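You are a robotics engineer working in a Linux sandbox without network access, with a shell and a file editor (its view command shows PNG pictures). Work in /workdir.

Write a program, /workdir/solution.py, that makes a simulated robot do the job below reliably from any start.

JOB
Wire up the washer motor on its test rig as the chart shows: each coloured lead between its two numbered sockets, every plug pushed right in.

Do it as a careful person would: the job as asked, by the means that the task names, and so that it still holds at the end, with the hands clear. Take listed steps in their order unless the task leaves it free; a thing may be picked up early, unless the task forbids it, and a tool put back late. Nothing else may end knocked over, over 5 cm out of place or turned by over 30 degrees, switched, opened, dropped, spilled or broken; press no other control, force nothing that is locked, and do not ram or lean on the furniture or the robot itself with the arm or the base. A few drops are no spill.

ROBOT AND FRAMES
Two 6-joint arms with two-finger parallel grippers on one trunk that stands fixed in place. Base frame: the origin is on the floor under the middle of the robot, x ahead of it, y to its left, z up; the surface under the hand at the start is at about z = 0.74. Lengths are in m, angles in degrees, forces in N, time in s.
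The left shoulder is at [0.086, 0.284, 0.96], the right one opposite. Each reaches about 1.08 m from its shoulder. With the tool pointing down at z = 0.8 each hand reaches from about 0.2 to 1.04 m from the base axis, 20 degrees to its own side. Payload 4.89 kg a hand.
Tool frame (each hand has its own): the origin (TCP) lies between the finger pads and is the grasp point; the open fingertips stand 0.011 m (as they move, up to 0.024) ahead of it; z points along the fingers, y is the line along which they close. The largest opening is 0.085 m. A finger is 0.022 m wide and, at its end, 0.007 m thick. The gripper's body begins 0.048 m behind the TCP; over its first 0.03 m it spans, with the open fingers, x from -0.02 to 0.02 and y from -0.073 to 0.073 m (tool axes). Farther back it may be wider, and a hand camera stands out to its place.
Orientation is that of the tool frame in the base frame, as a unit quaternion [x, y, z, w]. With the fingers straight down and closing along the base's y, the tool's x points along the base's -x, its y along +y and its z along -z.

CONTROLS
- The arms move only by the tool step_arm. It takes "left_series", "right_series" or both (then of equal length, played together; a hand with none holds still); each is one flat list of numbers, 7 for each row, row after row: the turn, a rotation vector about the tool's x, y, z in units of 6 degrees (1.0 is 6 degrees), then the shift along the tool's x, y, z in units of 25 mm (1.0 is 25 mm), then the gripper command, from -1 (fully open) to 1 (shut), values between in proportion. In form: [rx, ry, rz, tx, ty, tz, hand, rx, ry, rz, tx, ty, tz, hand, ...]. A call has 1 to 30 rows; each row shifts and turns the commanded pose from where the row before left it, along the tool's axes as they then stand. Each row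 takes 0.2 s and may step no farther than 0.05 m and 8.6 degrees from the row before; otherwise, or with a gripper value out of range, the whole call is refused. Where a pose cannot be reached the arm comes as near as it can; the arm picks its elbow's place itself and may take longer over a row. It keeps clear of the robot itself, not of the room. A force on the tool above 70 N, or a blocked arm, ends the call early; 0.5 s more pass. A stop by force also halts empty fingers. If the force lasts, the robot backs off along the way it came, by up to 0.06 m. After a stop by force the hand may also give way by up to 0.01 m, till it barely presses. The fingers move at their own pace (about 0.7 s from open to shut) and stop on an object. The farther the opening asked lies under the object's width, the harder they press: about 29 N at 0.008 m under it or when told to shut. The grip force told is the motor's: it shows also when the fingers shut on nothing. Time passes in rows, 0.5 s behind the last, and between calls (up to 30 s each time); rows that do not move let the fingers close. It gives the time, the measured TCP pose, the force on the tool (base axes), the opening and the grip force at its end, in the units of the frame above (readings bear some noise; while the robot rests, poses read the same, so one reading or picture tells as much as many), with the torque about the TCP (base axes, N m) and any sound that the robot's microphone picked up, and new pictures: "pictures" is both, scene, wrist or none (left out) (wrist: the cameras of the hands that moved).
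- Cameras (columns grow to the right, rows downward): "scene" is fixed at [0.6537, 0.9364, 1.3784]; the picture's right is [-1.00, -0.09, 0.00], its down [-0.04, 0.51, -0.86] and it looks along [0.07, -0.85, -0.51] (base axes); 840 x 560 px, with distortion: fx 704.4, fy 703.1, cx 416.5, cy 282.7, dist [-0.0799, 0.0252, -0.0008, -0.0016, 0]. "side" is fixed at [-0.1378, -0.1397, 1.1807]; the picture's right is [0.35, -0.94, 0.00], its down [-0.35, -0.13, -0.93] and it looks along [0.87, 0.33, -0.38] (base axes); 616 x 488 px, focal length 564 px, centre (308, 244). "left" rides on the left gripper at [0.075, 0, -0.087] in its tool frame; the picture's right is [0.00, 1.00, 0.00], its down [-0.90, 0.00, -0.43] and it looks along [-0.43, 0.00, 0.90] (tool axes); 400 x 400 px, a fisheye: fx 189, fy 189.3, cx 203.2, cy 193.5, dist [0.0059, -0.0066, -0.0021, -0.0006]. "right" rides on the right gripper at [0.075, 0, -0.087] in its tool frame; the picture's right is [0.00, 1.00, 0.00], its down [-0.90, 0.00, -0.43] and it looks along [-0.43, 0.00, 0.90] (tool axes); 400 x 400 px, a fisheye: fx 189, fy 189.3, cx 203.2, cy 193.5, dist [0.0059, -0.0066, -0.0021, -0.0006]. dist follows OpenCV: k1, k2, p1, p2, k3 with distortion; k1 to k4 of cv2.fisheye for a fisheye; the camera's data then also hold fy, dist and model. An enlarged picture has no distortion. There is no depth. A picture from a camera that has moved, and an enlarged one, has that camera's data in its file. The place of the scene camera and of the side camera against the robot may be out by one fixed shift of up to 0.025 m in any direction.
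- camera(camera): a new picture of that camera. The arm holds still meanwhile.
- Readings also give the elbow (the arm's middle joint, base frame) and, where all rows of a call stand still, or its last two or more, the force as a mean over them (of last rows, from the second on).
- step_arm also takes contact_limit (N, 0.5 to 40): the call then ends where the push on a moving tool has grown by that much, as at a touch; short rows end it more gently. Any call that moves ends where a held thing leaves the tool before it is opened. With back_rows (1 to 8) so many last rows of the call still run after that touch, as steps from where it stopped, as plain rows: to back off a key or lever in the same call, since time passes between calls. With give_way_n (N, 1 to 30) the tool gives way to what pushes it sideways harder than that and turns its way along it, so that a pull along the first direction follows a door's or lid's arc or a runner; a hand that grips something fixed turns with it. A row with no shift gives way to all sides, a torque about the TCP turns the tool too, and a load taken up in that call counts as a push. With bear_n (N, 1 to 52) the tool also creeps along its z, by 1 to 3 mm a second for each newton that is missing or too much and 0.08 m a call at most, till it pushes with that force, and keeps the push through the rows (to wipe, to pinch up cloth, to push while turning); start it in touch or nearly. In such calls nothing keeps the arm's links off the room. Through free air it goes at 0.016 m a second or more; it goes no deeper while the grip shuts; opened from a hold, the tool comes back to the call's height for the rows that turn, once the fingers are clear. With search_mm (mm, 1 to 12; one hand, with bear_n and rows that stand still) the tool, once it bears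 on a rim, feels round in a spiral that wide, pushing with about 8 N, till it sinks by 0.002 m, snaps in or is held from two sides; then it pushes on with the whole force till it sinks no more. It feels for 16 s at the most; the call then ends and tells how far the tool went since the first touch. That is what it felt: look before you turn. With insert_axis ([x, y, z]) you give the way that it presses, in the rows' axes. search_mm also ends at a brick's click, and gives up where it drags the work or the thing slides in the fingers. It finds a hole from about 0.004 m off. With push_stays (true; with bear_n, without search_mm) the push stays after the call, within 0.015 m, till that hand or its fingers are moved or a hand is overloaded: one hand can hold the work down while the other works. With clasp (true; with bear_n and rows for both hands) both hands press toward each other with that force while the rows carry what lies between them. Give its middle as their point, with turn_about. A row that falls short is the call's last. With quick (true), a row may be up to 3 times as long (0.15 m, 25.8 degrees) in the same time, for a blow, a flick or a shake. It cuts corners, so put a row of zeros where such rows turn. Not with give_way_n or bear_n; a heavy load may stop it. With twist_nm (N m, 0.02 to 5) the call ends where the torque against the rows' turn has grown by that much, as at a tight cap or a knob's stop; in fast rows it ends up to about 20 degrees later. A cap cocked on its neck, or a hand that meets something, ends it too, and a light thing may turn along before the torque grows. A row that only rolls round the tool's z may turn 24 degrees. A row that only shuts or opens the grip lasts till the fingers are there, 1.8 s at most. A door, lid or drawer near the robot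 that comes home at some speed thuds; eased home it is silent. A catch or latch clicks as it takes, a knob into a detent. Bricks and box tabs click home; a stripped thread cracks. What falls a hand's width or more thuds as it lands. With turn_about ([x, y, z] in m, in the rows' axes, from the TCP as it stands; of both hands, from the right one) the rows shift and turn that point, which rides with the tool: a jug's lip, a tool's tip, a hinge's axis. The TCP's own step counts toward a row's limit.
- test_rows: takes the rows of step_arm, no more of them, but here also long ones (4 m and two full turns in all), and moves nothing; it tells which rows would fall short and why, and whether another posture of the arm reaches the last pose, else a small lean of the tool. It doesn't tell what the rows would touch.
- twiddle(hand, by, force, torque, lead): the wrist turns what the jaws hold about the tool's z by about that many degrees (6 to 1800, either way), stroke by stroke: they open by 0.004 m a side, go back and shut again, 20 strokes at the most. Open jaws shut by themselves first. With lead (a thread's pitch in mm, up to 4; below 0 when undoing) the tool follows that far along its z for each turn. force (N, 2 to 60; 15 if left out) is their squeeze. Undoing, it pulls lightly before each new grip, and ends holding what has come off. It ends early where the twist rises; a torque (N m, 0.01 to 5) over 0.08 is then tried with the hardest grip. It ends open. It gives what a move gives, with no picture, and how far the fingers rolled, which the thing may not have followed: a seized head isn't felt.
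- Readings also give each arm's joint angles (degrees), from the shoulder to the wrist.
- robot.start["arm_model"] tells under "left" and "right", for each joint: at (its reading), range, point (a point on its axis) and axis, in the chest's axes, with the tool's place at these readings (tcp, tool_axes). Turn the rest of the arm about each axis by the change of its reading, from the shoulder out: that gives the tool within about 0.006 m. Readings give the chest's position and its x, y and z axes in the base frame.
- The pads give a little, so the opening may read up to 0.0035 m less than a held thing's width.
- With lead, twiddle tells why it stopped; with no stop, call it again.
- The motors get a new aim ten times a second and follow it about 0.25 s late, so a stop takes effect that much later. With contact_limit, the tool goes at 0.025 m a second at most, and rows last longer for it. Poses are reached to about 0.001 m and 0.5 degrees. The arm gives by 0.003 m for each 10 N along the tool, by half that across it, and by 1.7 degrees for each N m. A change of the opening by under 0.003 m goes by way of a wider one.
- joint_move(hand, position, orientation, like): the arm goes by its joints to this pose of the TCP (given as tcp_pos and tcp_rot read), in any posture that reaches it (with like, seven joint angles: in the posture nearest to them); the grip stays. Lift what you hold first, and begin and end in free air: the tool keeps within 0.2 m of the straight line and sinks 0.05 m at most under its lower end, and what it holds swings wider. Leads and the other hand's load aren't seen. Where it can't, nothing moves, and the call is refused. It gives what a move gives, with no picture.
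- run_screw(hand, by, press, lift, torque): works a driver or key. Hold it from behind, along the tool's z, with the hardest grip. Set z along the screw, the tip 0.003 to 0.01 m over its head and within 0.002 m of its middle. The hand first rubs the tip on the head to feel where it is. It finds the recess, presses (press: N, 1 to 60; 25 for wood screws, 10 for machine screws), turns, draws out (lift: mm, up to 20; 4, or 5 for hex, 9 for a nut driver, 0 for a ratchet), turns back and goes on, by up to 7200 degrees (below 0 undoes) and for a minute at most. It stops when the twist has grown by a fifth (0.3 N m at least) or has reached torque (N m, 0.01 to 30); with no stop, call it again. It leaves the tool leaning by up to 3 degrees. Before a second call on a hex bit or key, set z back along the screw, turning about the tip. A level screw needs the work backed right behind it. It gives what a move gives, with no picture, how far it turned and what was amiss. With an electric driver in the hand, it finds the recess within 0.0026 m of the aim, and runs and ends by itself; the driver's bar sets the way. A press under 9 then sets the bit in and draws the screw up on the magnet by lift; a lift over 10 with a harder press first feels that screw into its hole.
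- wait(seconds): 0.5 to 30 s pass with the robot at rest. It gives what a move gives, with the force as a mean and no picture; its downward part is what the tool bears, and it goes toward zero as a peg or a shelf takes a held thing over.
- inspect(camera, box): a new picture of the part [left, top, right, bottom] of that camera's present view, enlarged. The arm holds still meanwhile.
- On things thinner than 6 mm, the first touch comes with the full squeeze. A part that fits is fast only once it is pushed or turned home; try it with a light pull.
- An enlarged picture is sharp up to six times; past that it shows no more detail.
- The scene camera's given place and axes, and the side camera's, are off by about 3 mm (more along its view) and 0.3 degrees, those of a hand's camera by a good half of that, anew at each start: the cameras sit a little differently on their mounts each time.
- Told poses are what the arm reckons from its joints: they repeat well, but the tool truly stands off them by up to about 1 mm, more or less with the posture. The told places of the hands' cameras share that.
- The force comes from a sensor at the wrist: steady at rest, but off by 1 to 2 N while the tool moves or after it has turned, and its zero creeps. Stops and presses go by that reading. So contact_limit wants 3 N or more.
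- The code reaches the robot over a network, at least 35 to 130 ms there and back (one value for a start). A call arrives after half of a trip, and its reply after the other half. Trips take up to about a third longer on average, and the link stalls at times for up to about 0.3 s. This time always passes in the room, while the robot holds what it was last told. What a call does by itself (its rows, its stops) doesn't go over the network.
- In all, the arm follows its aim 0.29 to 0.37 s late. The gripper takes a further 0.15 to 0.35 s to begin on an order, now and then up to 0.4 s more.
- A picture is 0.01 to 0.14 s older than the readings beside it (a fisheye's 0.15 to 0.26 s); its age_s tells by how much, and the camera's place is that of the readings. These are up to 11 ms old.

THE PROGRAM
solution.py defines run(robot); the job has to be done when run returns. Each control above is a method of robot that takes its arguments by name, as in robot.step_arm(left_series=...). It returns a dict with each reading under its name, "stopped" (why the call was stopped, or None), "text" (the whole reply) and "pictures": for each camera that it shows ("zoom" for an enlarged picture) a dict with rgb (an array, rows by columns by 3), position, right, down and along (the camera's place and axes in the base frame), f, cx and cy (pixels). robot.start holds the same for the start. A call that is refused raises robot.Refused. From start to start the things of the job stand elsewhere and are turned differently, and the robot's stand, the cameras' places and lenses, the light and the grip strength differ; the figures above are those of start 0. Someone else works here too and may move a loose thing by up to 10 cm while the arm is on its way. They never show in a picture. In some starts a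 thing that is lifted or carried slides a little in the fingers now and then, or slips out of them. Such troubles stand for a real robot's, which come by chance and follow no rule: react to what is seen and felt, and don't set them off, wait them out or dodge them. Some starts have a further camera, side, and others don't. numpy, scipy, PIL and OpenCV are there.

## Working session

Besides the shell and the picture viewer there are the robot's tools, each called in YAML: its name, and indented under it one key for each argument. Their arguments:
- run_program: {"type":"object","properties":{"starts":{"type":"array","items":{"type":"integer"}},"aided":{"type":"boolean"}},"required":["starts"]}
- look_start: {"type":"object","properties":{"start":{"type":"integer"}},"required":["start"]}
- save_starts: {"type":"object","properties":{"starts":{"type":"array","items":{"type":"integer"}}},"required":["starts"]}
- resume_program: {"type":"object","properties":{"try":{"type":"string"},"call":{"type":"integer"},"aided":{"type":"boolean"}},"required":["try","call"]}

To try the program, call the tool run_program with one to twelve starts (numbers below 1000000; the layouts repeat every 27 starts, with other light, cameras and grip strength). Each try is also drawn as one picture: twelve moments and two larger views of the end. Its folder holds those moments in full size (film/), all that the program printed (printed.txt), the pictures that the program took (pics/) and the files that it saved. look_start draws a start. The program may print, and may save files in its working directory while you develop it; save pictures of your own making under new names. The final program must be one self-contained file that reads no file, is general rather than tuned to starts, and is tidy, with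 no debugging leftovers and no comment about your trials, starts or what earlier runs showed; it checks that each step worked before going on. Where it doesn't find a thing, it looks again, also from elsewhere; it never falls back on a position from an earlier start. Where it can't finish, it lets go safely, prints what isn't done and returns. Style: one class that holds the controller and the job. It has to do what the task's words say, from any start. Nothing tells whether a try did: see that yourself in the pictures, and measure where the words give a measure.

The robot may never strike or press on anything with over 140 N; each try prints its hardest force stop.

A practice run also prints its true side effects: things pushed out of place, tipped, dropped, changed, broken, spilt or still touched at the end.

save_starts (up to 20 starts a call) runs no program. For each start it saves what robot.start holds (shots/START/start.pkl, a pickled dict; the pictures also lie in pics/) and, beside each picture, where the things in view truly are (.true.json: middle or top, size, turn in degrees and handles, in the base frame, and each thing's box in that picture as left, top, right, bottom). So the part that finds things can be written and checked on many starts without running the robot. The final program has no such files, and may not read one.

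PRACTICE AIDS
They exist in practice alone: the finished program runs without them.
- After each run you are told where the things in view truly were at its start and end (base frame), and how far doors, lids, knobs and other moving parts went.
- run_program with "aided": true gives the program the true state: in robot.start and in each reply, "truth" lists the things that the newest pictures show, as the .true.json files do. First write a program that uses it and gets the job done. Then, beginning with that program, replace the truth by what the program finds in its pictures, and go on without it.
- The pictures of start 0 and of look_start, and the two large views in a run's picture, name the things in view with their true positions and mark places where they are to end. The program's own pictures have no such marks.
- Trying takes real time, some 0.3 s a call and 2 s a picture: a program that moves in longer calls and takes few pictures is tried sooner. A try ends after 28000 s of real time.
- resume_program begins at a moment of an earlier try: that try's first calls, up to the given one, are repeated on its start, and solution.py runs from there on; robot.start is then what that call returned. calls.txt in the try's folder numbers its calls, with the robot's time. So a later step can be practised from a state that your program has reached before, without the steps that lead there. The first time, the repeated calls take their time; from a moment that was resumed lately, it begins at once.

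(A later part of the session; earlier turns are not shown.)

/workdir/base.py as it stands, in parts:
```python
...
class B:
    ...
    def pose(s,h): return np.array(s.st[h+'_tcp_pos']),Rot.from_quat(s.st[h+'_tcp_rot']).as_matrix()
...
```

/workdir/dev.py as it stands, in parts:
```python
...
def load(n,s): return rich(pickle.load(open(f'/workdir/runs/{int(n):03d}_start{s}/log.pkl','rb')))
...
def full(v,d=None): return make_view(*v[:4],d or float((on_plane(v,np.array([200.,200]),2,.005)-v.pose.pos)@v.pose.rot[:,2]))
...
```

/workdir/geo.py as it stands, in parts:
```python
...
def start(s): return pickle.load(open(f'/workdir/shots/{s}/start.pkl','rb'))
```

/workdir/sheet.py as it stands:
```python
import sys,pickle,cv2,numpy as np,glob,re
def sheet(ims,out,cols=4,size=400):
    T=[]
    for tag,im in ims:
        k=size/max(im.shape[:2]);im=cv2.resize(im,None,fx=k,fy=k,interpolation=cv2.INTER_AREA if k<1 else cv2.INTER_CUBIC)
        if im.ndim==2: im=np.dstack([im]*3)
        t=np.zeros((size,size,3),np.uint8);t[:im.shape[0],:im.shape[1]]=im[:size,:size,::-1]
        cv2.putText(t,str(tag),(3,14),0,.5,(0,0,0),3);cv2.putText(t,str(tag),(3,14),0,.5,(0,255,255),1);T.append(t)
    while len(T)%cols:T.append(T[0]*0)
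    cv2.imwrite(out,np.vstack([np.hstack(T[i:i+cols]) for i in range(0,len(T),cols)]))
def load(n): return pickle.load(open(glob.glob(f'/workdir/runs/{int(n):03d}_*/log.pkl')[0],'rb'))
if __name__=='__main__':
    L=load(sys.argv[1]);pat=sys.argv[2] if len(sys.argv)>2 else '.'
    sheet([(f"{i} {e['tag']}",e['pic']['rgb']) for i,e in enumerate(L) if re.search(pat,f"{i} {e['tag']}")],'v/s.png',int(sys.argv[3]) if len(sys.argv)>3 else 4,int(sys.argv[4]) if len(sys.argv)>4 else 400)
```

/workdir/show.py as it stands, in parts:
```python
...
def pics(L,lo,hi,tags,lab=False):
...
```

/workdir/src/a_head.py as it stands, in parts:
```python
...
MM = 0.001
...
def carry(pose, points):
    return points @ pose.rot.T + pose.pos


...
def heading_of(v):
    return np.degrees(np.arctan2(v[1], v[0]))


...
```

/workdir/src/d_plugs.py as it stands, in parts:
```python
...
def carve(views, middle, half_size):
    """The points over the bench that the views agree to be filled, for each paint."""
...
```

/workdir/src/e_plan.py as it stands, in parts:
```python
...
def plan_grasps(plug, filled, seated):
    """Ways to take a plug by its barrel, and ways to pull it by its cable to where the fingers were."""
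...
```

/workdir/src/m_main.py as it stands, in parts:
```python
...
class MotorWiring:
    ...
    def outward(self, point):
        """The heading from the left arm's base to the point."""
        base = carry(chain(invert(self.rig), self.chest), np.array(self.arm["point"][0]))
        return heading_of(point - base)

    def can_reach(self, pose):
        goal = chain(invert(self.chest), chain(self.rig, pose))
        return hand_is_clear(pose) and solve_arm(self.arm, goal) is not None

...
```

```bash
cd /workdir && cat src/d_plugs.py
```

```text
# ---------------------------------------------------------------- seeing leads

def ramp(value, zero, one):
    return np.clip((value - zero) / (one - zero), 0, 1).astype(np.float32)


def make_view(rgb, pose, f, centre, depth):
    """A picture with, for each paint, a soft mask and an image in which its edges stand out."""
    def morph(image, operation, width):
        size = 2 * round(width / 2 * f / depth - 0.5) + 1
        return cv2.morphologyEx(image, operation, cv2.getStructuringElement(cv2.MORPH_ELLIPSE, (size, size)))

    smooth = cv2.GaussianBlur(rgb.astype(np.float32), (0, 0), 0.7) + 1
    grey = smooth.mean(axis=2)
    lit = grey >= np.median(grey)
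    smooth /= np.median(smooth[lit] / grey[lit, None], axis=0)
    hue, saturation, top = cv2.split(cv2.cvtColor(smooth, cv2.COLOR_RGB2HSV))
    bottom = smooth.min(axis=2)
    vivid = ramp(saturation, 0.15, 0.4) * ramp(top - bottom, 10, 24)
    nearest = np.argmin([abs((hue - h + 180) % 360 - 180) for h in HUES.values()], axis=0)
    masks = {paint: vivid * (nearest == k) for k, paint in enumerate(HUES)}
    contrasts = dict(masks, white=np.log(bottom) / 0.25, black=-np.log(top) / 0.6,
                     brass=vivid * ramp(abs(hue - 44), 20, 13))

    # Black and white are told from the grey bench by brightness, and from shadows by width.
    coarse = cv2.resize(grey, (50, 50), interpolation=cv2.INTER_NEAREST)
    bench = cv2.resize(percentile_filter(coarse, 62, min(25, round(6 * MM * f / depth))), grey.shape[::-1])
    dark = ramp(top / np.maximum(bench, np.median(grey)), 0.58, 0.43) * (1 - vivid)
    masks["black"] = morph(morph(dark, cv2.MORPH_CLOSE, 3 * MM), cv2.MORPH_OPEN, 2.8 * MM)
    beside = morph(bottom + 255 * np.maximum(vivid, masks["black"]), cv2.MORPH_OPEN, 16 * MM)
    bright = ramp(bottom / bench, 1.04, 1.14) * ramp(bottom / beside, 1.1, 1.25)
    masks["white"] = morph(bright, cv2.MORPH_OPEN, 1.5 * MM)
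    return View(rgb, pose, f, centre, masks, contrasts)


def plug_score(view, colour, faces, axes, slack, pin=True):
    """How well the outline of a plug in each of the poses fits the view, from 0 to 1.

    Compares the picture `slack` inside of the outline with the picture as far outside of it.
    """
    faces, axes = faces[:, None], axes[:, None]
    sight = unit(faces - view.pose.pos)
    side = unit(np.cross(axes, sight))
    ahead = np.cross(sight, side)
    squash = np.sum(axes * sight, axis=2, keepdims=True)
    across = np.cross(axes, side) * np.sign(squash)

    def outline_score(outline, paint):
        station, radius, angle = np.tile(outline, (2, 1)).T[..., None]
        cos = np.cos(np.radians(angle)) * np.repeat([[1], [-1]], len(outline), axis=0)
        sin = np.sin(np.radians(angle))
        points = faces + MM * (station * axes + radius * (cos * side + sin * across))
        normals = unit(sin * ahead + (abs(squash) + 0.05) * cos * side)
        inner, outer = (sample(view.contrasts[paint], project(view, points + way * slack * normals))
                        for way in (-1, 1))
        return np.tanh(1.5 * (inner - outer)).clip(-0.2).mean(axis=1) / np.tanh(1.5)

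    spine = faces - MM * np.arange(3, 38, 4)[:, None] * axes
    body = (0.7 * outline_score(BODY_OUTLINE, colour)
            + 0.3 * sample(view.masks[colour], project(view, spine)).mean(axis=1))
    return 0.7 * body + 0.3 * outline_score(PIN_OUTLINE, "brass") if pin else body


def find_plugs(view, colour):
    """The loose plugs of a colour in one view, taken to lie flat on the bench; the best first."""
    rows, cols = np.mgrid[:view.rgb.shape[0]:2, :view.rgb.shape[1]:2].reshape(2, -1)
    spots = on_plane(view, np.c_[cols, rows], 2, PLUG_RADIUS)
    pixel = (spots - view.pose.pos) @ view.pose.rot[:, 2] / view.f
    solid = cv2.morphologyEx(view.masks[colour], cv2.MORPH_CLOSE, np.ones((3, 3))) > 0.4
    depth, to_brass = (pixel * cv2.distanceTransform(np.uint8(mask), cv2.DIST_L2, 3)[rows, cols]
                       for mask in (solid, view.contrasts["brass"] < 0.3))
    spots = spots[(depth > 2.3 * MM) & (to_brass < 25 * MM) & (spots[:, 0] < 0.02)][:1500]
    if not len(spots):
        return []
    angles = np.radians(np.arange(0, 360, 7.5))
    axes = np.c_[np.cos(angles), np.sin(angles), 0 * angles]
    scores = np.array([plug_score(view, colour, spots + 12 * MM * axis, axis[None], 1.5 * MM)
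                       for axis in axes])
    plugs = []
    while scores.max() > 0.45 and len(plugs) < 4:
        way, spot = np.unravel_index(scores.argmax(), scores.shape)
        plugs.append(Plug(colour, spots[spot] + 12 * MM * axes[way], axes[way], scores.max()))
        apart = spots - spots[spot]
        along, aside = abs(apart @ axes[way]), abs(apart @ np.cross(Z, axes[way]))
        scores[:, (along < 25 * MM) & (aside < 7 * MM)] = 0
    return plugs


def fit_plug(views, plug, shift_spread, turn_spread, pull=0.0, pin=True):
    """The pose near the plug's that fits all views best, by a cross-entropy search.

    `pull` is the score lost for each square mm that the plug's middle strays.
    """
    side = unit(np.cross(Z, plug.axis))
    basis = np.array([plug.axis, side, np.cross(plug.axis, side)])

    def judge(p, slack):
        axes = unit(plug.axis + np.radians(p[:, 3:]) @ basis[1:])
        faces = plug.face + p[:, :3] @ basis + 15 * MM * (axes - plug.axis)
        scores = [plug_score(view, plug.colour, faces, axes, slack, pin) for view in views]
        return faces, axes, np.mean(scores, axis=0)

    random = np.random.default_rng(0)
    scale = np.r_[np.broadcast_to(shift_spread, 3), np.broadcast_to(turn_spread, 2)]
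    mean, spread = np.zeros(5), np.eye(5)
    finest = max(0.3 * MM, 1.5 * np.linalg.norm(plug.face - views[0].pose.pos) / views[0].f)
    for slack in np.geomspace(1.6 * MM, finest, 12):
        tries = random.multivariate_normal(mean, spread, 500)
        strayed = np.sum((tries * scale)[:, :3] ** 2, axis=1) / MM ** 2
        best = tries[np.argsort(judge(tries * scale, slack)[2] - pull * strayed)[-50:]]
        mean, spread = best.mean(axis=0), np.cov(best.T) + 0.1 * spread
    return Plug(plug.colour, *(value[0] for value in judge(mean[None] * scale, MM)))


def locate_plug(views, plug):
    """The pose in space of a plug that was found in the first of the views."""
    ends = project(views[0], plug.face + np.outer([12 * MM, -30 * MM], plug.axis))
    heights = np.arange(2, 70, 1.5) * MM
    fronts, backs = np.stack([on_plane(views[0], ends, 2, height) for height in heights], axis=1)
    axes = unit(fronts[:, None] - backs[None]).reshape(-1, 3)
    faces = (fronts[:, None] + backs[None]).reshape(-1, 3) / 2 + 9 * MM * axes
    best = np.argmax(sum(plug_score(view, plug.colour, faces, axes, 1.5 * MM) for view in views))
    return fit_plug(views, plug._replace(face=faces[best], axis=axes[best]), 1.5 * MM, 6)


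def carve(views, middle, half_size):
    """The points over the bench that the views agree to be filled, for each paint."""
    side = np.arange(-half_size, half_size, 1.5 * MM)
    heights = np.arange(2, 52, 2) * MM
    grid = np.stack(np.meshgrid(middle[0] + side, middle[1] + side, heights), axis=-1)
    points = grid[grid[..., 0] < -8 * MM]
    votes = np.zeros((len(points), 0), int)
    for view in views:
        layers = [np.full(view.rgb.shape[:2], 0.4)] + [view.masks[paint] for paint in PAINTS]
        labels = np.pad(np.argmax(layers, axis=0), 1, constant_values=-1)
        cols, rows = np.clip(np.round(project(view, points)) + 1, 0, len(labels) - 1).astype(int).T
        label = labels[rows, cols]
        points, votes = points[label != 0], np.c_[votes, label][label != 0]
    return {paint: points[np.sum(votes == k, axis=1) >= 2] for k, paint in enumerate(PAINTS, 1)}


def trace_cable(plug, points):
    """Follows the cable from a plug through its filled points: length, place and direction."""
    place, axis, trace = plug.face - BODY_LENGTH * plug.axis, plug.axis, []
    for length in BODY_LENGTH + np.arange(6, 70, 6) * MM:
        ahead = place - 6 * MM * axis
        offsets = points - ahead
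        near = offsets[(abs(offsets @ axis) < 2 * MM) & (distance(offsets * (X + Y + Z / 2), 0) < 5 * MM)]
        if len(near) > 3:
            ahead = ahead + near.mean(axis=0)
            axis = unit(2 * axis + unit(place - ahead))
            trace.append((length, ahead, axis))
        place = ahead
    return trace


def painted_spots(views, colour):
    """The places on the bench that the views show in this colour."""
    return np.vstack([on_plane(view, 3 * np.argwhere(view.masks[colour].T[::3, ::3] > 0.5), 2, PLUG_RADIUS)
                      for view in views])


def socket_gap(view, socket):
    """How far the chart's plug stands out of a socket, or None if the view does not show it."""
    colour = next(colour for colour, numbers in CHART.items() if socket + 1 in numbers)
    gaps = np.arange(-2 * MM, PIN_LENGTH, 0.2 * MM)
    scores = sum(plug_score(view, colour, SOCKETS[socket] - np.outer(gaps, X), X[None], slack, pin=False)
                 for slack in (0.6 * MM, 1.2 * MM)) / 2
    say("  gap", socket + 1, f"{gaps[scores.argmax()] / MM:.1f} {scores.max():.2f}")  #DEV
    return gaps[scores.argmax()] if scores.max() > 0.4 else None
```

```bash
cd /workdir && cat show.py sumr.sh seg.sh && ls runs runs/010 runs/010/* | head -80 && cat src/b_rings.py src/c_arm.py
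```

```text
# show.py RUN START lo hi [tags] [cols] [size] : pictures logged between two calls
from dev import *
def pics(L,lo,hi,tags,lab=False):
    ims=[]
    for e in L:
        t,c=e[:2]
        if not(lo<=c<=hi and re.search(tags,t)): continue
        V=e[2] if isinstance(e[2],list) else [e[2]]
        if not isinstance(V[0],View): continue
        P=[p for x in e[3:] for p in (x if isinstance(x,list) else [x]) if isinstance(p,Plug)]
        for v in V:
            im=v.rgb.copy()
            for i,p in enumerate(P): draw(im,v,p,[(255,0,255),(0,255,255),(255,255,0)][i%3] if t in('held','hover') else (0,255,255))
            ims.append((f'{c} {t}',im))
            if lab: ims.append(('',labels(full(v))))
    return ims
if __name__=='__main__':
    a=sys.argv;L=load(a[1],a[2]);ims=[]
    for r in a[3].split(','):
        lo,hi=(r.split('-')*2)[:2];ims+=pics(L,int(lo),int(hi),a[4] if len(a)>4 else '.','lab' in a)
    sheet(ims,'v/s.png',int(a[5]) if len(a)>5 else 5,int(a[6]) if len(a)>6 else 380)
#!/bin/bash
# sumr.sh RUN : one block per start
for d in /workdir/runs/$(printf %03d $1)_*; do echo "== $(basename $d): $(grep -c STEP $d/printed.txt) steps; $(grep -h RESULT $d/printed.txt); $(grep -h REAL $d/printed.txt | cut -c1-11)"
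awk '/STEP/{s=$1" "$3" "$5} /SETBACK|TUG|first touch|CRASH|Error|not done/{print "   " s " | " $0}' $d/printed.txt | sed -E 's/; the commanded pose.*//; s/ +/ /g' | cut -c1-${2:-170}; done
#!/bin/bash
# seg.sh RUN START lo hi
awk -F'[][]' -v a=$3 -v b=$4 '$2>=a && $2<=b' /workdir/runs/$(printf %03d $1)_start$2/printed.txt | sed -E 's/; the commanded pose.*//; s/ +/ /g' | cut -c1-${5:-190}
runs:
003_start0
004_start0
005_start0
006_start0
006_start10
006_start13
006_start17
006_start25
006_start3
007_start17
007_start25
007_start3
008_start17
009_start10
009_start17
010_start0
010_start1
010_start2
010_start3
010_start4
010_start5
# ---------------------------------------------------------------- seeing sockets

def find_rings(view, panel, half_width, half_height, step, least):
    """Pixels of the socket rings that lie about the middle of an upright panel."""
    reach = round(10 * MM / step)
    radius = step * np.hypot(*np.mgrid[-reach:reach + 1, -reach:reach + 1])
    ring = np.clip(np.maximum(RING_RADII[0] - radius, radius - RING_RADII[1]) / step, -1, 1)
    ys, zs = (np.arange(-half - 10 * MM, half + 10 * MM, step) for half in (half_width, half_height))
    pixels = project(view, carry(panel, ys[None, :, None] * Y + zs[:, None, None] * Z))
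    grey = sample(view.rgb.mean(axis=2).astype(np.float32), pixels)
    match = cv2.matchTemplate(grey, ring.astype(np.float32), cv2.TM_CCOEFF_NORMED)
    whole = cv2.erode(grey, np.ones(ring.shape))[reach:-reach, reach:-reach] > 0
    peaks = (match == cv2.dilate(match, np.ones((reach, reach)))) & (match > least) & whole
    spots = []
    for row, col in np.argwhere(peaks[1:-1, 1:-1]) + 1:
        spots.append([0, ys[col + reach] + step * peak_offset(*match[row, col - 1:col + 2]),
                      zs[row + reach] + step * peak_offset(*match[row - 1:row + 2, col])])
    return project(view, carry(panel, np.reshape(spots, (-1, 3))))


def ring_candidates(view):
    """Places at socket height where the view shows something like a ring, panel unknown."""
    places = []
    for swing, away in product(range(-30, 31, 15), np.geomspace(0.14, 0.6, 13)):
        rot = turn((heading_of(view.pose.rot[:, 2]) + swing) * Z)
        middle = view.pose.pos * (X + Y) + away * rot[:, 0] + SOCKET_HEIGHT * Z
        pixels = find_rings(view, Pose(middle, rot), 0.5, 0.02, MM, 0.62)
        places.extend(on_plane(view, pixels, 2, SOCKET_HEIGHT))
    return places


def match_socket_row(places, eye):
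    """The rig's pose from ring candidates seen from the eye, or None if it is in doubt."""
    spots = []
    for place in places:
        if all(np.linalg.norm(place - spot) > 4 * MM for spot in spots):
            spots.append(place)
    if len(spots) < 9:
        return None
    tree, fits = cKDTree(spots), []
    for left, right in combinations(spots, 2):
        if np.cross(left - eye, right - eye)[2] > 0:
            left, right = right, left
        span = np.linalg.norm(right - left)
        spans = SOCKET_ROW[None] - SOCKET_ROW[:, None]
        for i, j in np.argwhere((spans > 0.2) & (abs(spans - span) < 0.04 * span)):
            row = left + np.outer(spans[i] / spans[i, j], right - left)
            fits.append((np.sum(tree.query(row)[0] < 3 * MM), eye + (row - eye) * spans[i, j] / span))
    count, row = max(fits, key=lambda fit: fit[0], default=(0, None))
    rival = max((n for n, other in fits if np.linalg.norm(other[7] - row[7]) > 0.02), default=0)
    if count < max(9, rival + 2):
        return None
    return Pose(row[0] - SOCKET_HEIGHT * Z, turn((heading_of(row[-1] - row[0]) + 90) * Z))


def sight_sockets(view):
    """The free sockets that a view shows: their indices and their pixels."""
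    pixels = find_rings(view, Pose(SOCKETS.mean(axis=0), np.eye(3)), 0.3, 0.01, 0.3 * MM, 0.75)
    miss, index = cKDTree(SOCKETS).query(on_plane(view, pixels, 0, 0.0))
    return index[miss < 0.01], pixels[miss < 0.01]


def adjust(views):
    """Small corrections of the rig's pose and the camera's mount that explain the sockets seen.

    Also gives the set of sockets that were seen and their median miss.
    """
    sightings = [(view, *sight_sockets(view)) for view in views]

    def corrections(p):
        return Pose(p[:3] * MM, turn(p[3] * Z)), Pose(p[4:7] * MM, turn(p[7:]))

    def misses(p):
        rig, mount = corrections(p)
        parts = []
        for view, index, pixels in sightings:
            view, sockets = view._replace(pose=chain(view.pose, mount)), carry(rig, SOCKETS[index])
            depth = (sockets - view.pose.pos) @ view.pose.rot[:, 2:]
            parts.append((project(view, sockets) - pixels) * depth / view.f)
        return np.concatenate(parts).ravel()

    best = least_squares(lambda p: np.r_[misses(p) / (0.25 * MM), p[4:7] / 3, p[7:] / 0.3],
                         np.zeros(10), loss="soft_l1").x
    seen = {i for _, index, _ in sightings for i in index}
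    return *corrections(best), seen, np.median(abs(misses(best))) if seen else np.inf


# ---------------------------------------------------------------- the arm's reach

def arm_chain(model, angles):
    """The tool's pose in the chest's frame at these joint angles, and its Jacobian."""
    moved, lines = Pose(np.zeros(3), np.eye(3)), []
    for point, axis, angle in zip(np.array(model["point"]), np.array(model["axis"]),
                                  angles - model["at"]):
        lines.append((carry(moved, point), moved.rot @ axis))
        rot = turn(angle * axis)
        moved = chain(moved, Pose(point - rot @ point, rot))
    tool = chain(moved, Pose(np.array(model["tcp"]), np.transpose(model["tool_axes"])))
    return tool, np.transpose([[*np.cross(axis, tool.pos - point), *axis] for point, axis in lines])


def solve_arm(model, goal):
    """Joint angles for a pose in the chest's frame, clear of the joints' ends, or None."""
    low, high = np.transpose(model["range"]) + [JOINT_MARGINS, -JOINT_MARGINS]
    angles = np.array(model["at"])
    for _ in range(25):
        tool, jacobian = arm_chain(model, angles)
        miss = np.r_[goal.pos - tool.pos, tool.rot @ np.radians(turn_between(tool.rot, goal.rot))]
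        if np.linalg.norm(miss) < MM:
            return angles
        step = np.degrees(np.linalg.lstsq(jacobian, miss, rcond=1e-4)[0])
        angles = np.clip(angles + step * min(1, 25 / abs(step).max()), low, high)
    return None

ls: cannot access 'runs/010': No such file or directory
ls: cannot access 'runs/010/*': No such file or directory
```

View /workdir/start0/pics/000_scene.png

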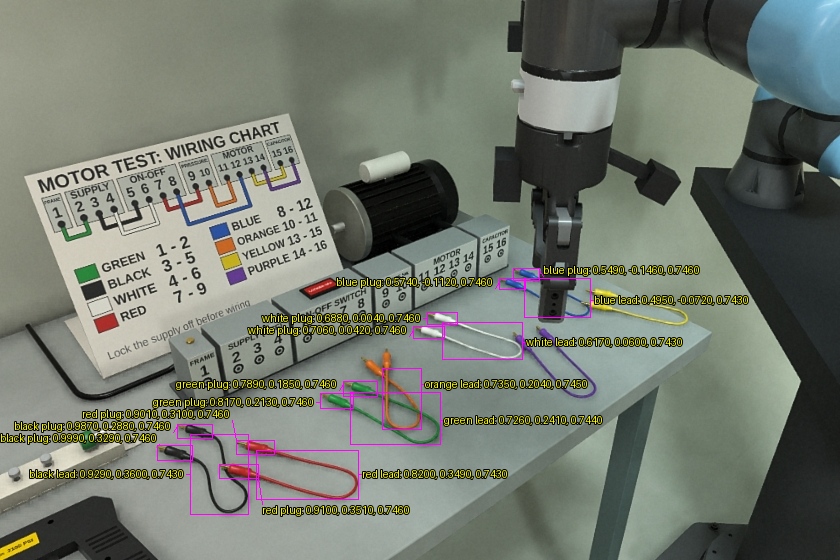

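```bash
cd /workdir && cat dev.py && ls v *.py && ./sumr.sh 10 150 | head -120
```

```text
import sys,pickle,glob,json,re,time,importlib
sys.path.insert(0,'/workdir')
import numpy as np,cv2
import solution as S
from solution import *
from sheet import sheet
np.set_printoptions(precision=4,suppress=True,linewidth=200)
def rich(o):
    if isinstance(o,dict) and o.get('_t')=='View': return View(o['rgb'] if o['rgb'].ndim==3 else cv2.imdecode(o['rgb'],1),rich(o['pose']),o['f'],o['centre'],None,None)
    if isinstance(o,dict) and '_t' in o: return getattr(S,o['_t'])(**{k:rich(v) for k,v in o.items() if k!='_t'})
    if isinstance(o,list): return [rich(v) for v in o]
    return o
def load(n,s): return rich(pickle.load(open(f'/workdir/runs/{int(n):03d}_start{s}/log.pkl','rb')))
def truth(s,rig):
    T=[t for t in json.load(open(f'/workdir/shots/{s%27}/pics/000_scene.true.json'))['things'] if 'plug' in t['name']]
    out=[]
    for t in T:
        ax=turn((t['yaw']+90)*Z)[:,0];out.append((t['name'].split()[0],carry(invert(rig),np.array(t['centre'])+.0095*ax),rig.rot.T@ax))
    return out

def full(v,d=None): return make_view(*v[:4],d or float((on_plane(v,np.array([200.,200]),2,.005)-v.pose.pos)@v.pose.rot[:,2]))
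def draw(im,v,p,col=(0,255,255),k=1):
    sight=unit(p.face-v.pose.pos);side=unit(np.cross(p.axis,sight));ac=np.cross(p.axis,side)*np.sign(p.axis@sight)
    for s,r,a in BODY_OUTLINE+PIN_OUTLINE:
        for w in(-1,1):
            q=(project(v,p.face+MM*(s*p.axis+r*(w*np.cos(np.radians(a))*side+np.sin(np.radians(a))*ac)))+.5)*k-.5
            if abs(q).max()<1e4: cv2.circle(im,tuple((q*16).astype(int)),12,col,-1,cv2.LINE_AA,4)
PAL=np.array([(128,128,128),(0,160,0),(0,0,0),(255,255,255),(255,0,0),(0,0,255),(255,128,0),(255,255,0),(150,0,200),(0,255,255)],np.uint8)
def labels(v): return PAL[np.argmax([np.full((400,400),.4)]+[v.masks[p] for p in PAINTS],0)]
base.py
build.py
dev.py
geo.py
mont.py
sheet.py
show.py
solution.py
t1.py
t2.py
t3.py
t4.py

v:
m0.png
m12.png
m16.png
m20.png
m24.png
m4.png
m8.png
s.png
side.png
== 010_start0: 18 steps; ; REAL 731.42
 [34] green 1 | [56] SETBACK stopped in row 5 (left hand): the held thing left the tool
 [65] green 2 | [84] SETBACK stopped in row 4 (left hand): the held thing left the tool
 [94] yellow 13 | [116] SETBACK stopped in row 5 (left hand): the held thing left the tool
 [125] yellow 15 | [144] SETBACK stopped in row 4 (left hand): the held thing left the tool
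 [154] white 4 | [177] SETBACK stopped in row 5 (left hand): the held thing left the tool
 [186] white 6 | [204] SETBACK stopped in row 5 (left hand): the held thing left the tool
 [213] orange 11 | [219] plug [ -81.6 -238.4 5.8] head -62 pitch -1 score 0.98 cost 0.64 clutter 0.40 open 11 in hand [-93.8 3.8 22.3] tilt 0 TUG [-32
 [213] orange 11 | [219] SETBACK the plug is hemmed in, so another is tried first
 [227] orange 10 | [233] plug [ -62. -221.8 8.5] head -37 pitch 4 score 0.99 cost 2.28 clutter 2.15 open 11 in hand [-53. -2.2 17.3] tilt 0 TUG [-34.5
 [227] orange 10 | [233] SETBACK the plug is hemmed in, so another is tried first
 [241] blue 12 | [263] SETBACK stopped in row 4 (left hand): the held thing left the tool
 [273] blue 8 | [285] SETBACK stopped in row 9 (left hand): the held thing left the tool
 [294] blue 8 | [313] SETBACK stopped in row 5 (left hand): the held thing left the tool
 [323] purple 16 | [339] SETBACK the plug sits badly in the fingers
 [351] purple 16 | [373] SETBACK stopped in row 4 (left hand): the held thing left the tool
 [383] purple 14 | [402] SETBACK stopped in row 4 (left hand): the held thing left the tool
 [412] black 3 | [431] SETBACK stopped in row 5 (left hand): the held thing left the tool
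 [440] black 5 | [459] SETBACK stopped in row 5 (left hand): the held thing left the tool
 [468] red 7 | [474] plug [-119.4 20.5 5.6] head 21 pitch -0 score 1.00 cost 0.13 clutter 0.00 open 11 in hand [-53.1 -0.8 18.7] tilt 0 TUG [-38.1 -15
 [468] red 7 | [474] SETBACK the plug is hemmed in, so another is tried first
 [482] orange 11 | [488] plug [ -82. -238.3 5.8] head -62 pitch -1 score 0.99 cost 0.54 clutter 0.31 open 11 in hand [-93.9 4.1 20.7] tilt 0 TUG [-32.
 [482] orange 11 | CRASH Traceback (most recent call last):
== 010_start1: 16 steps; ; REAL 684.61
 [34] yellow 15 | [53] SETBACK stopped in row 5 (left hand): the held thing left the tool
 [62] yellow 13 | [81] SETBACK stopped in row 5 (left hand): the held thing left the tool
 [90] orange 10 | [111] SETBACK stopped in row 5 (left hand): the held thing left the tool
 [120] orange 11 | [138] SETBACK stopped in row 5 (left hand): the held thing left the tool
 [147] purple 16 | [169] SETBACK stopped in row 5 (left hand): the held thing left the tool
 [178] purple 14 | [197] SETBACK stopped in row 5 (left hand): the held thing left the tool
 [206] white 4 | [226] SETBACK stopped in row 5 (left hand): the held thing left the tool
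 [235] white 6 | [254] SETBACK stopped in row 5 (left hand): the held thing left the tool
 [263] blue 8 | [285] SETBACK stopped in row 5 (left hand): the held thing left the tool
 [294] blue 12 | [313] SETBACK stopped in row 5 (left hand): the held thing left the tool
 [322] red 7 | [343] SETBACK stopped in row 5 (left hand): the held thing left the tool
 [352] red 9 | [370] SETBACK stopped in row 5 (left hand): the held thing left the tool
 [379] green 2 | [391] SETBACK stopped in row 10 (left hand): the force on the tool passed its limit at 96 N (the readings are from after the stop)
 [404] black 3 | [422] SETBACK stopped in row 5 (left hand): the held thing left the tool
 [431] black 5 | [450] SETBACK stopped in row 4 (left hand): the held thing left the tool
 [459] green 1 | CRASH Traceback (most recent call last):
== 010_start2: 16 steps; ; REAL 741.33
 [34] yellow 15 | [54] SETBACK stopped in row 4 (left hand): the held thing left the tool
 [64] yellow 13 | [84] SETBACK stopped in row 4 (left hand): the held thing left the tool
 [94] purple 14 | [114] SETBACK stopped in row 4 (left hand): the held thing left the tool
 [124] purple 16 | [130] plug [ -55.6 -440.2 6.5] head -1 pitch -0 score 0.85 cost 0.24 clutter 0.01 open 11 in hand [-85.5 35.1 22.6] tilt 0 TUG [-67
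 [124] purple 16 | [134] SETBACK the fingers closed on nothing
 [144] purple 16 | [150] plug [ -54.6 -442.7 6.4] head -5 pitch 1 score 0.86 cost 0.35 clutter 0.05 open 11 in hand [-70.5 5.5 25. ] tilt 5 TUG [-57.6
 [166] purple 16 | [187] SETBACK stopped in row 4 (left hand): the held thing left the tool
 [197] orange 10 | [219] SETBACK stopped in row 4 (left hand): the held thing left the tool
 [229] orange 11 | [248] SETBACK stopped in row 4 (left hand): the held thing left the tool
 [258] blue 12 | [281] SETBACK stopped in row 5 (left hand): the held thing left the tool
 [290] blue 8 | [309] SETBACK stopped in row 4 (left hand): the held thing left the tool
 [319] red 9 | [340] SETBACK stopped in row 4 (left hand): the held thing left the tool
 [350] red 7 | [368] SETBACK stopped in row 4 (left hand): the held thing left the tool
 [378] white 4 | [400] SETBACK stopped in row 4 (left hand): the held thing left the tool
 [410] white 6 | [429] SETBACK stopped in row 4 (left hand): the held thing left the tool
 [439] black 5 | [458] SETBACK stopped in row 4 (left hand): the held thing left the tool
 [468] black 3 | [486] SETBACK stopped in row 4 (left hand): the held thing left the tool
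== 010_start3: 16 steps; ; REAL 639.88
 [34] white 6 | [53] SETBACK stopped in row 5 (left hand): the held thing left the tool
 [62] white 4 | [82] SETBACK stopped in row 4 (left hand): the held thing left the tool
 [91] orange 10 | [112] SETBACK stopped in row 5 (left hand): the held thing left the tool
 [121] orange 11 | [140] SETBACK stopped in row 5 (left hand): the held thing left the tool
 [149] yellow 13 | [168] SETBACK stopped in row 4 (left hand): the held thing left the tool
 [178] yellow 15 | [198] SETBACK stopped in row 4 (left hand): the held thing left the tool
 [207] purple 14 | [213] plug [ -57.8 -391.6 6.2] head -3 pitch -0 score 1.00 cost 0.22 clutter 0.01 open 11 in hand [-82.5 1.9 18.1] tilt 0 TUG [-70.
 [207] purple 14 | [213] SETBACK the plug is hemmed in, so another is tried first
 [221] purple 16 | [243] SETBACK stopped in row 5 (left hand): the held thing left the tool
 [252] purple 14 | [272] SETBACK stopped in row 4 (left hand): the held thing left the tool
 [281] blue 8 | [303] SETBACK stopped in row 4 (left hand): the held thing left the tool
 [313] blue 12 | [333] SETBACK stopped in row 4 (left hand): the held thing left the tool
 [343] black 5 | [362] SETBACK stopped in row 5 (left hand): the held thing left the tool
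 [371] black 3 | [389] SETBACK stopped in row 4 (left hand): the held thing left the tool
 [398] green 2 | [420] SETBACK stopped in row 4 (left hand): the held thing left the tool
 [430] green 1 | [451] SETBACK stopped in row 5 (left hand): the held thing left the tool
 [460] red 7 | [466] plug [-123.8 21.5 5.6] head -30 pitch -0 score 1.00 cost 0.13 clutter 0.01 open 11 in hand [-47.2 -0.2 19.3] tilt 0 TUG [-30.6 17
 [460] red 7 | [466] SETBACK the plug is hemmed in, so another is tried first
== 010_start4: 18 steps; ; REAL 725.79
 [34] white 6 | [55] SETBACK stopped in row 5 (left hand): the held thing left the tool
 [64] white 4 | [83] SETBACK stopped in row 5 (left hand): the held thing left the tool
 [92] yellow 13 | [112] SETBACK stopped in row 5 (left hand): the held thing left the tool
 [121] yellow 15 | [140] SETBACK stopped in row 5 (left hand): the held thing left the tool
 [149] purple 14 | [171] SETBACK stopped in row 5 (left hand): the held thing left the tool
 [180] purple 16 | [200] SETBACK stopped in row 7 (left hand): the held thing left the tool
 [209] orange 10 | [215] plug [ -74. -307.5 5.7] head -26 pitch -1 score 0.96 cost 0.15 clutter 0.01 open 11 in hand [-59.1 0.9 18.6] tilt 0 TUG [-41.
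 [209] orange 10 | [215] SETBACK the plug is hemmed in, so another is tried first
 [223] orange 11 | say(" plug", plug.face / MM, f"head {heading_of(plug.axis):.0f} pitch {np.degrees(np.arcsin(plug.axis[2])):.0f} score {plug.score:.
 [223] orange 11 | [229] plug [ -80.9 -323.7 5.5] head -17 pitch -0 score 0.97 cost 0.12 clutter 0.00 open 11 in hand [-46.7 -0.5 18.8] tilt nan TUG [
 [223] orange 11 | [229] SETBACK the plug is hemmed in, so another is tried first
 [237] red 7 | [258] SETBACK stopped in row 5 (left hand): the held thing left the tool
 [267] red 9 | [286] SETBACK stopped in row 5 (left hand): the held thing left the tool
 [295] green 1 | [301] plug [ -97.5 -116.5 5. ] head -34 pitch -1 score 0.91 cost 0.12 clutter 0.00 open 11 in hand [-47.3 -0. 19.8] tilt 0 TUG [-29. 
 [295] green 1 | [301] SETBACK the plug is hemmed in, so another is tried first
 [309] green 2 | [315] plug [-122.3 -152.1 6.3] head -38 pitch -1 score 0.91 cost 0.12 clutter 0.00 open 11 in hand [-47.2 0.2 18.2] tilt 0 TUG [-27.6
 [309] green 2 | [315] SETBACK the plug is hemmed in, so another is tried first
 [323] blue 8 | [344] SETBACK stopped in row 5 (left hand): the held thing left the tool
 [353] blue 12 | [372] SETBACK stopped in row 5 (left hand): the held thing left the tool
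 [381] black 3 | [403] SETBACK stopped in row 5 (left hand): the held thing left the tool
 [412] black 5 | [431] SETBACK stopped in row 5 (left hand): the held thing left the tool
 [440] orange 11 | [446] plug [ -80.9 -323.8 5.5] head -16 pitch -1 score 0.95 cost 0.21 clutter 0.06 open 11 in hand [-59.1 -1.5 18.8] tilt 0 TUG [-4
 [462] orange 11 | CRASH Traceback (most recent call last):
== 010_start5: 21 steps; ; REAL 684.12
 [34] orange 11 | [56] SETBACK stopped in row 5 (left hand): the held thing left the tool
 [65] orange 10 | [84] SETBACK stopped in row 5 (left hand): the held thing left the tool
 [93] red 7 | [99] plug [-104.1 16.6 4.9] head -36 pitch -1 score 0.99 cost 0.12 clutter 0.00 open 11 in hand [-47.1 -0.5 19.9] tilt 0 TUG [-28.6 20.2
 [93] red 7 | [99] SETBACK the plug is hemmed in, so another is tried first
 [107] red 9 | [128] SETBACK stopped in row 5 (left hand): the held thing left the tool
 [137] red 7 | [156] SETBACK stopped in row 5 (left hand): the held thing left the tool
 [166] green 2 | [189] SETBACK stopped in row 4 (left hand): the held thing left the tool
 [198] green 1 | [217] SETBACK stopped in row 5 (left hand): the held thing left the tool
 [226] purple 16 | [247] SETBACK stopped in row 4 (left hand): the held thing left the tool
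 [257] purple 14 | [277] SETBACK stopped in row 5 (left hand): the held thing left the tool
 [286] yellow 15 | [305] SETBACK stopped in row 5 (left hand): the held thing left the tool
 [314] yellow 13 | [320] plug [ -27.6 -582.6 5.7] head -50 pitch -1 score 0.94 cost 0.67 clutter 0.17 open 11 in hand [-100.1 -1.1 38.1] tilt 10 TUG [
 [336] yellow 13 | [347] SETBACK the plug sits badly in the fingers
 [359] yellow 13 | [365] SETBACK the plug is not where it was seen
 [373] yellow 13 | [379] SETBACK the plug is not where it was seen
 [387] yellow 13 | [393] SETBACK the plug is not where it was seen
 [401] yellow 13 | [407] SETBACK the plug is not where it was seen
 [415] yellow 13 | [421] SETBACK the plug is not where it was seen
```

```bash
cd /workdir && cat > t5.py <<'E'
from show import *
ims=[]
for s,c in ((0,474),(3,213),(3,466),(4,215),(4,301),(4,315),(5,99),(0,219)):
    L=load(10,s)
    P=pics(L,c-1,c,'examine',True)
    ims+=[(f's{s} '+P[0][0],P[0][1]),P[1]]
sheet(ims,'v/s.png',4,400)
E
python3 t5.py
```

```text
(no output)
```

View /workdir/v/s.png

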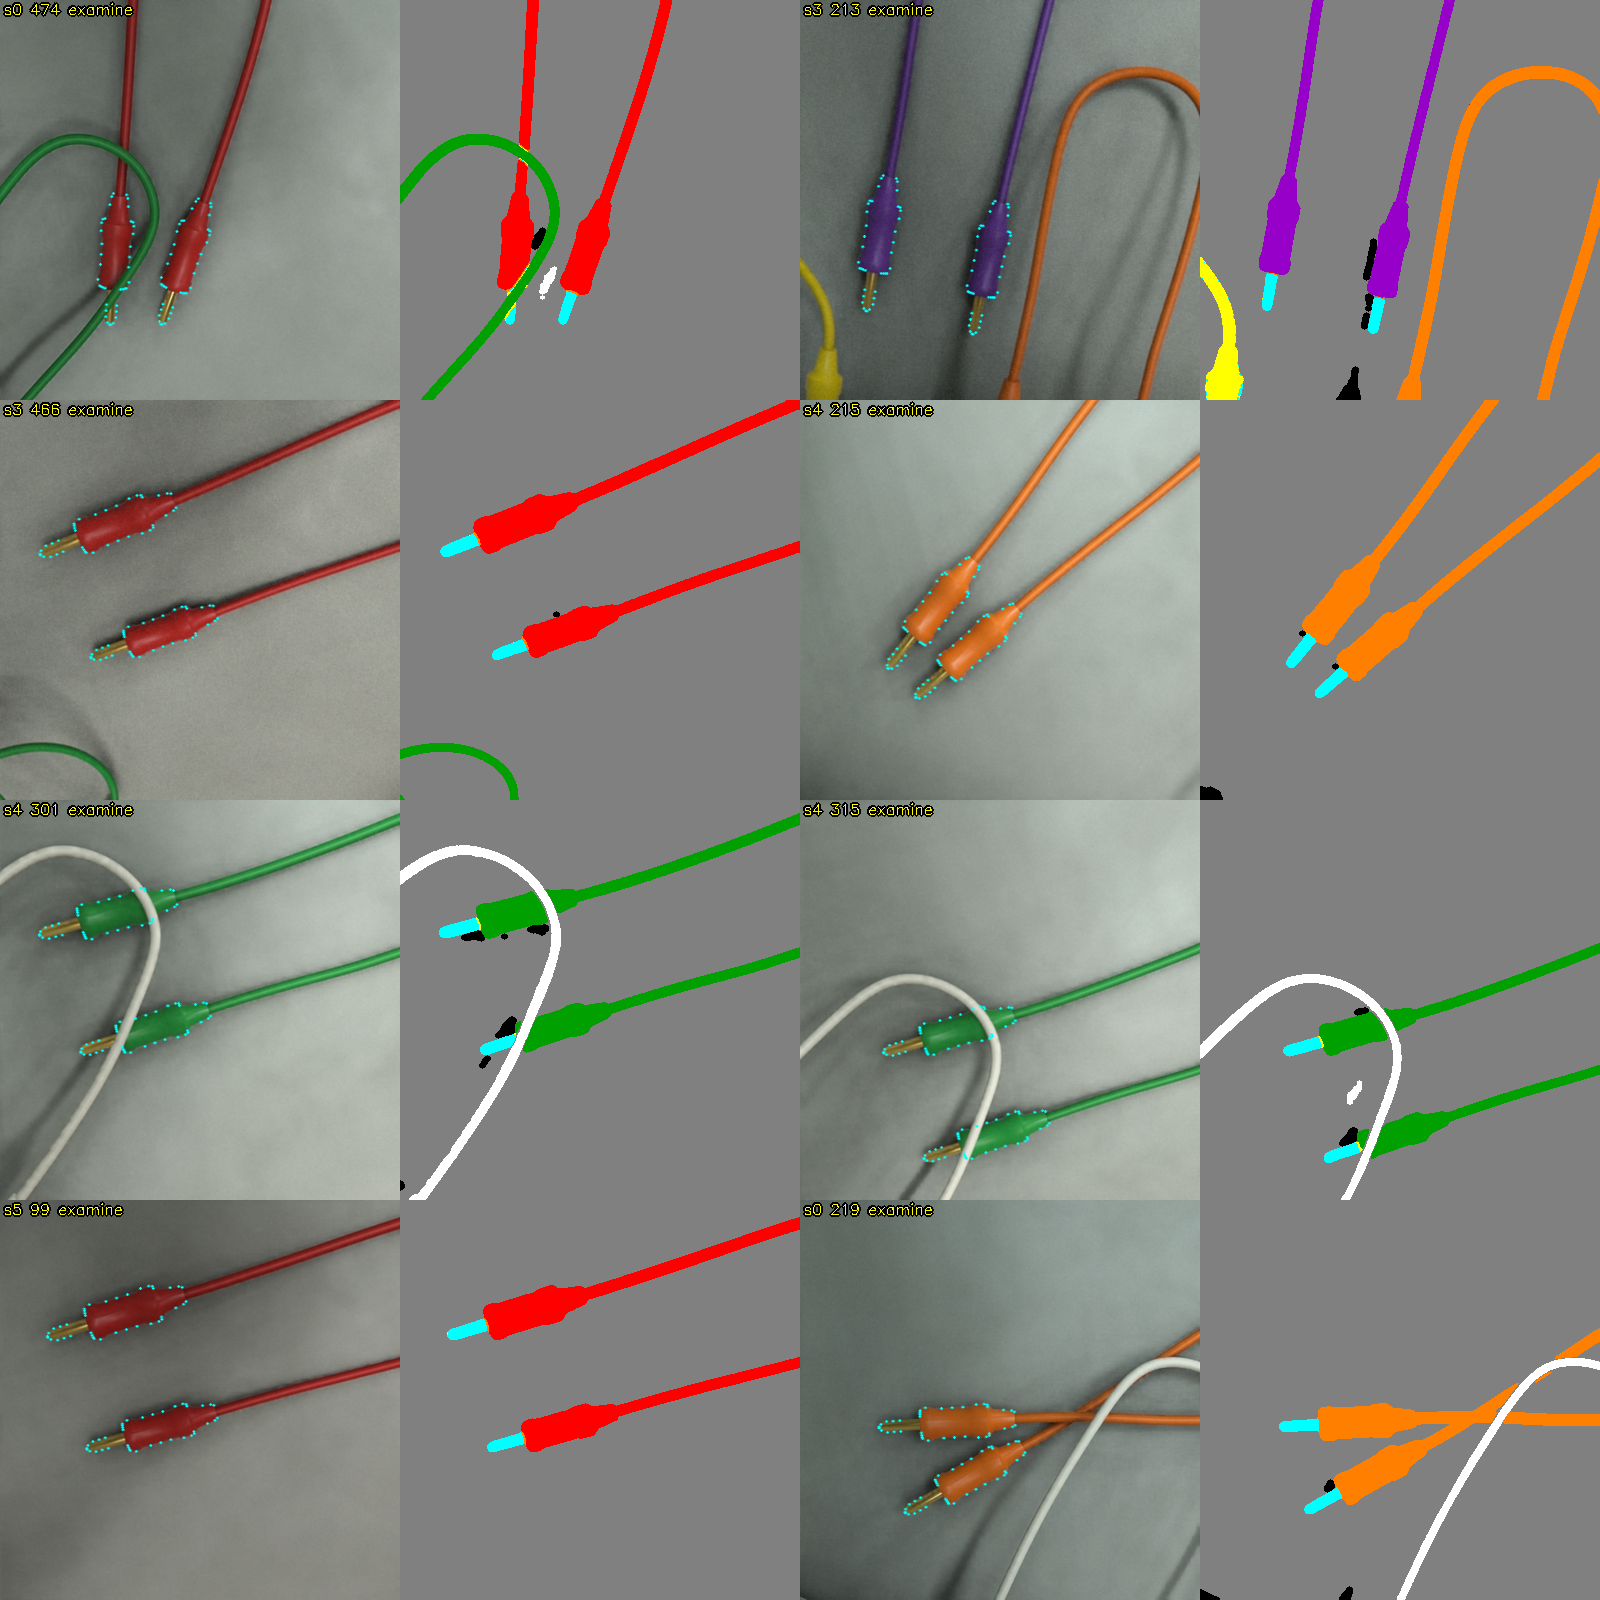

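```bash
cd /workdir && cat >> dev.py <<'E'

class FakeRobot:
    def __init__(s,st): s.start=pickle.load(open(f'/workdir/shots/{st}/start.pkl','rb'))
def job(n,st):
    L=load(n,st);J=MotorWiring(FakeRobot(st));J.rig=[e for e in L if e[0]=='rig'][-1][2];return J,L
E
cat > t5.py <<'E'
from show import *
for s,c in ((0,474),(3,213),(3,466),(4,215),(5,99)):
    J,L=job(10,s)
    e=[e for e in L if e[0]=='examine' and c-1<=e[1]<=c][0]
    V=[full(v) for v in e[2]]
    for p in e[3]:
        F=carve(V,p.face-.03*p.axis,.06)
        G=sorted([g for g in plan_grasps(p,F,set()) if g.pull is None],key=lambda g:g.cost)
        r=[J.can_reach(g.pose) for g in G[:100]]
        k=r.index(True) if True in r else None
        base=carry(J.rig,p.face)
        print(s,c,p.face/MM,round(heading_of(p.axis)),len(G),'best',round(G[0].cost,2),round(G[0].clutter,2),'first reachable',k,k is not None and (round(G[k].cost,2),round(G[k].clutter,2),np.degrees(np.arccos(-G[k].pose.rot[2,2])).round()),base,np.hypot(base[0]-.06,base[1]-.42), 'outward',J.outward(p.face))
print(J.arm)
E
python3 t5.py
```

```text
0 474 [-119.3775   20.4728    5.6445] 21 162 best 2.61 1.54 first reachable 0 (np.float64(2.61), np.float64(1.54), np.float64(16.0)) [0.9134 0.3312 0.7458] 0.8580308871705657 outward 39.13350847225949
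0 474 [-104.603     1.7946    5.9394] 33 162 best 7.49 5.77 first reachable 0 (np.float64(7.49), np.float64(5.77), np.float64(26.0)) [0.9106 0.3075 0.7461] 0.858033504608659 outward 37.543364241568284
3 213 [ -59.7291 -433.5308    6.2574] -3 146 best 0.0 0.0 first reachable 0 (np.float64(0.0), np.float64(0.0), np.float64(14.0)) [ 0.6692 -0.0664  0.7463] 0.7795399702519178 outward 6.4411182896626515
3 213 [ -57.8462 -391.6468    6.2426] -3 146 best 1.06 0.9 first reachable 0 (np.float64(1.06), np.float64(0.9), np.float64(15.0)) [ 0.7002 -0.0381  0.7463] 0.7871953462923196 outward 9.456628255385455
3 466 [-144.8036  -14.8309    5.7205] -30 162 best 0.0 0.0 first reachable 0 (np.float64(0.0), np.float64(0.0), np.float64(15.0)) [0.9053 0.2897 0.7458] 0.8553324326339925 outward 36.28207437272295
3 466 [-123.7954   21.4985    5.6257] -30 162 best 1.62 1.62 first reachable 0 (np.float64(1.62), np.float64(1.62), np.float64(15.0)) [0.9459 0.3005 0.7457] 0.8939227771256976 outward 37.36239320243593
4 215 [ -80.9971 -323.587     5.6498] -17 162 best 1.4 0.94 first reachable 0 (np.float64(1.4), np.float64(0.94), np.float64(14.0)) [0.6969 0.1329 0.7459] 0.6986019693202636 outward 20.755530271887626
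4 215 [ -73.9825 -307.4785    5.7423] -26 150 best 1.96 0.75 first reachable 0 (np.float64(1.96), np.float64(0.75), np.float64(29.0)) [0.7132 0.1393 0.746 ] 0.710980283211413 outward 21.769327744255992
5 99 [-129.2742  -17.1162    4.7682] -36 162 best 0.0 0.0 first reachable 0 (np.float64(0.0), np.float64(0.0), np.float64(14.0)) [0.8439 0.2767 0.7451] 0.7968612396101138 outward 34.66149474315784
5 99 [-104.0573   16.5629    4.9085] -36 162 best 1.15 1.15 first reachable 0 (np.float64(1.15), np.float64(1.15), np.float64(14.0)) [0.8855 0.2826 0.7452] 0.8368636967741397 outward 35.57625721955558
{'at': [-18.1, 7.42, 0.0, 86.7, 94.15, 90.0, -18.15], 'range': [[-170.0, 170.0], [-95.0, 112.0], [0.0, 0.0], [2.0, 164.0], [-66.0, 273.0], [-170.0, 170.0], [-175.0, 175.0]], 'point': [[0.06, 0.42, 0.0], [0.1029, 0.2888, 0.0], [0.1029, 0.2888, 0.0], [0.1143, 0.4304, 0.4214], [0.486, 0.5519, 0.3933], [0.5254, 0.4312, 0.3933], [0.6205, 0.4623, 0.2933]], 'axis': [[0.0, 0.0, -1.0], [-0.3107, 0.9505, 0.0], [0.0, 0.0, 0.0], [-0.3107, 0.9505, 0.0], [0.3107, -0.9505, 0.0], [0.9505, 0.3107, 0.0005], [-0.0005, -0.0001, 1.0]], 'slides': [False, False, False, False, False, False, False], 'tcp': [0.6206, 0.4623, 0.1513], 'tool_axes': [[-1.0, 0.0008, -0.0005], [0.0008, 1.0, 0.0001], [0.0005, 0.0001, -1.0]]}
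```

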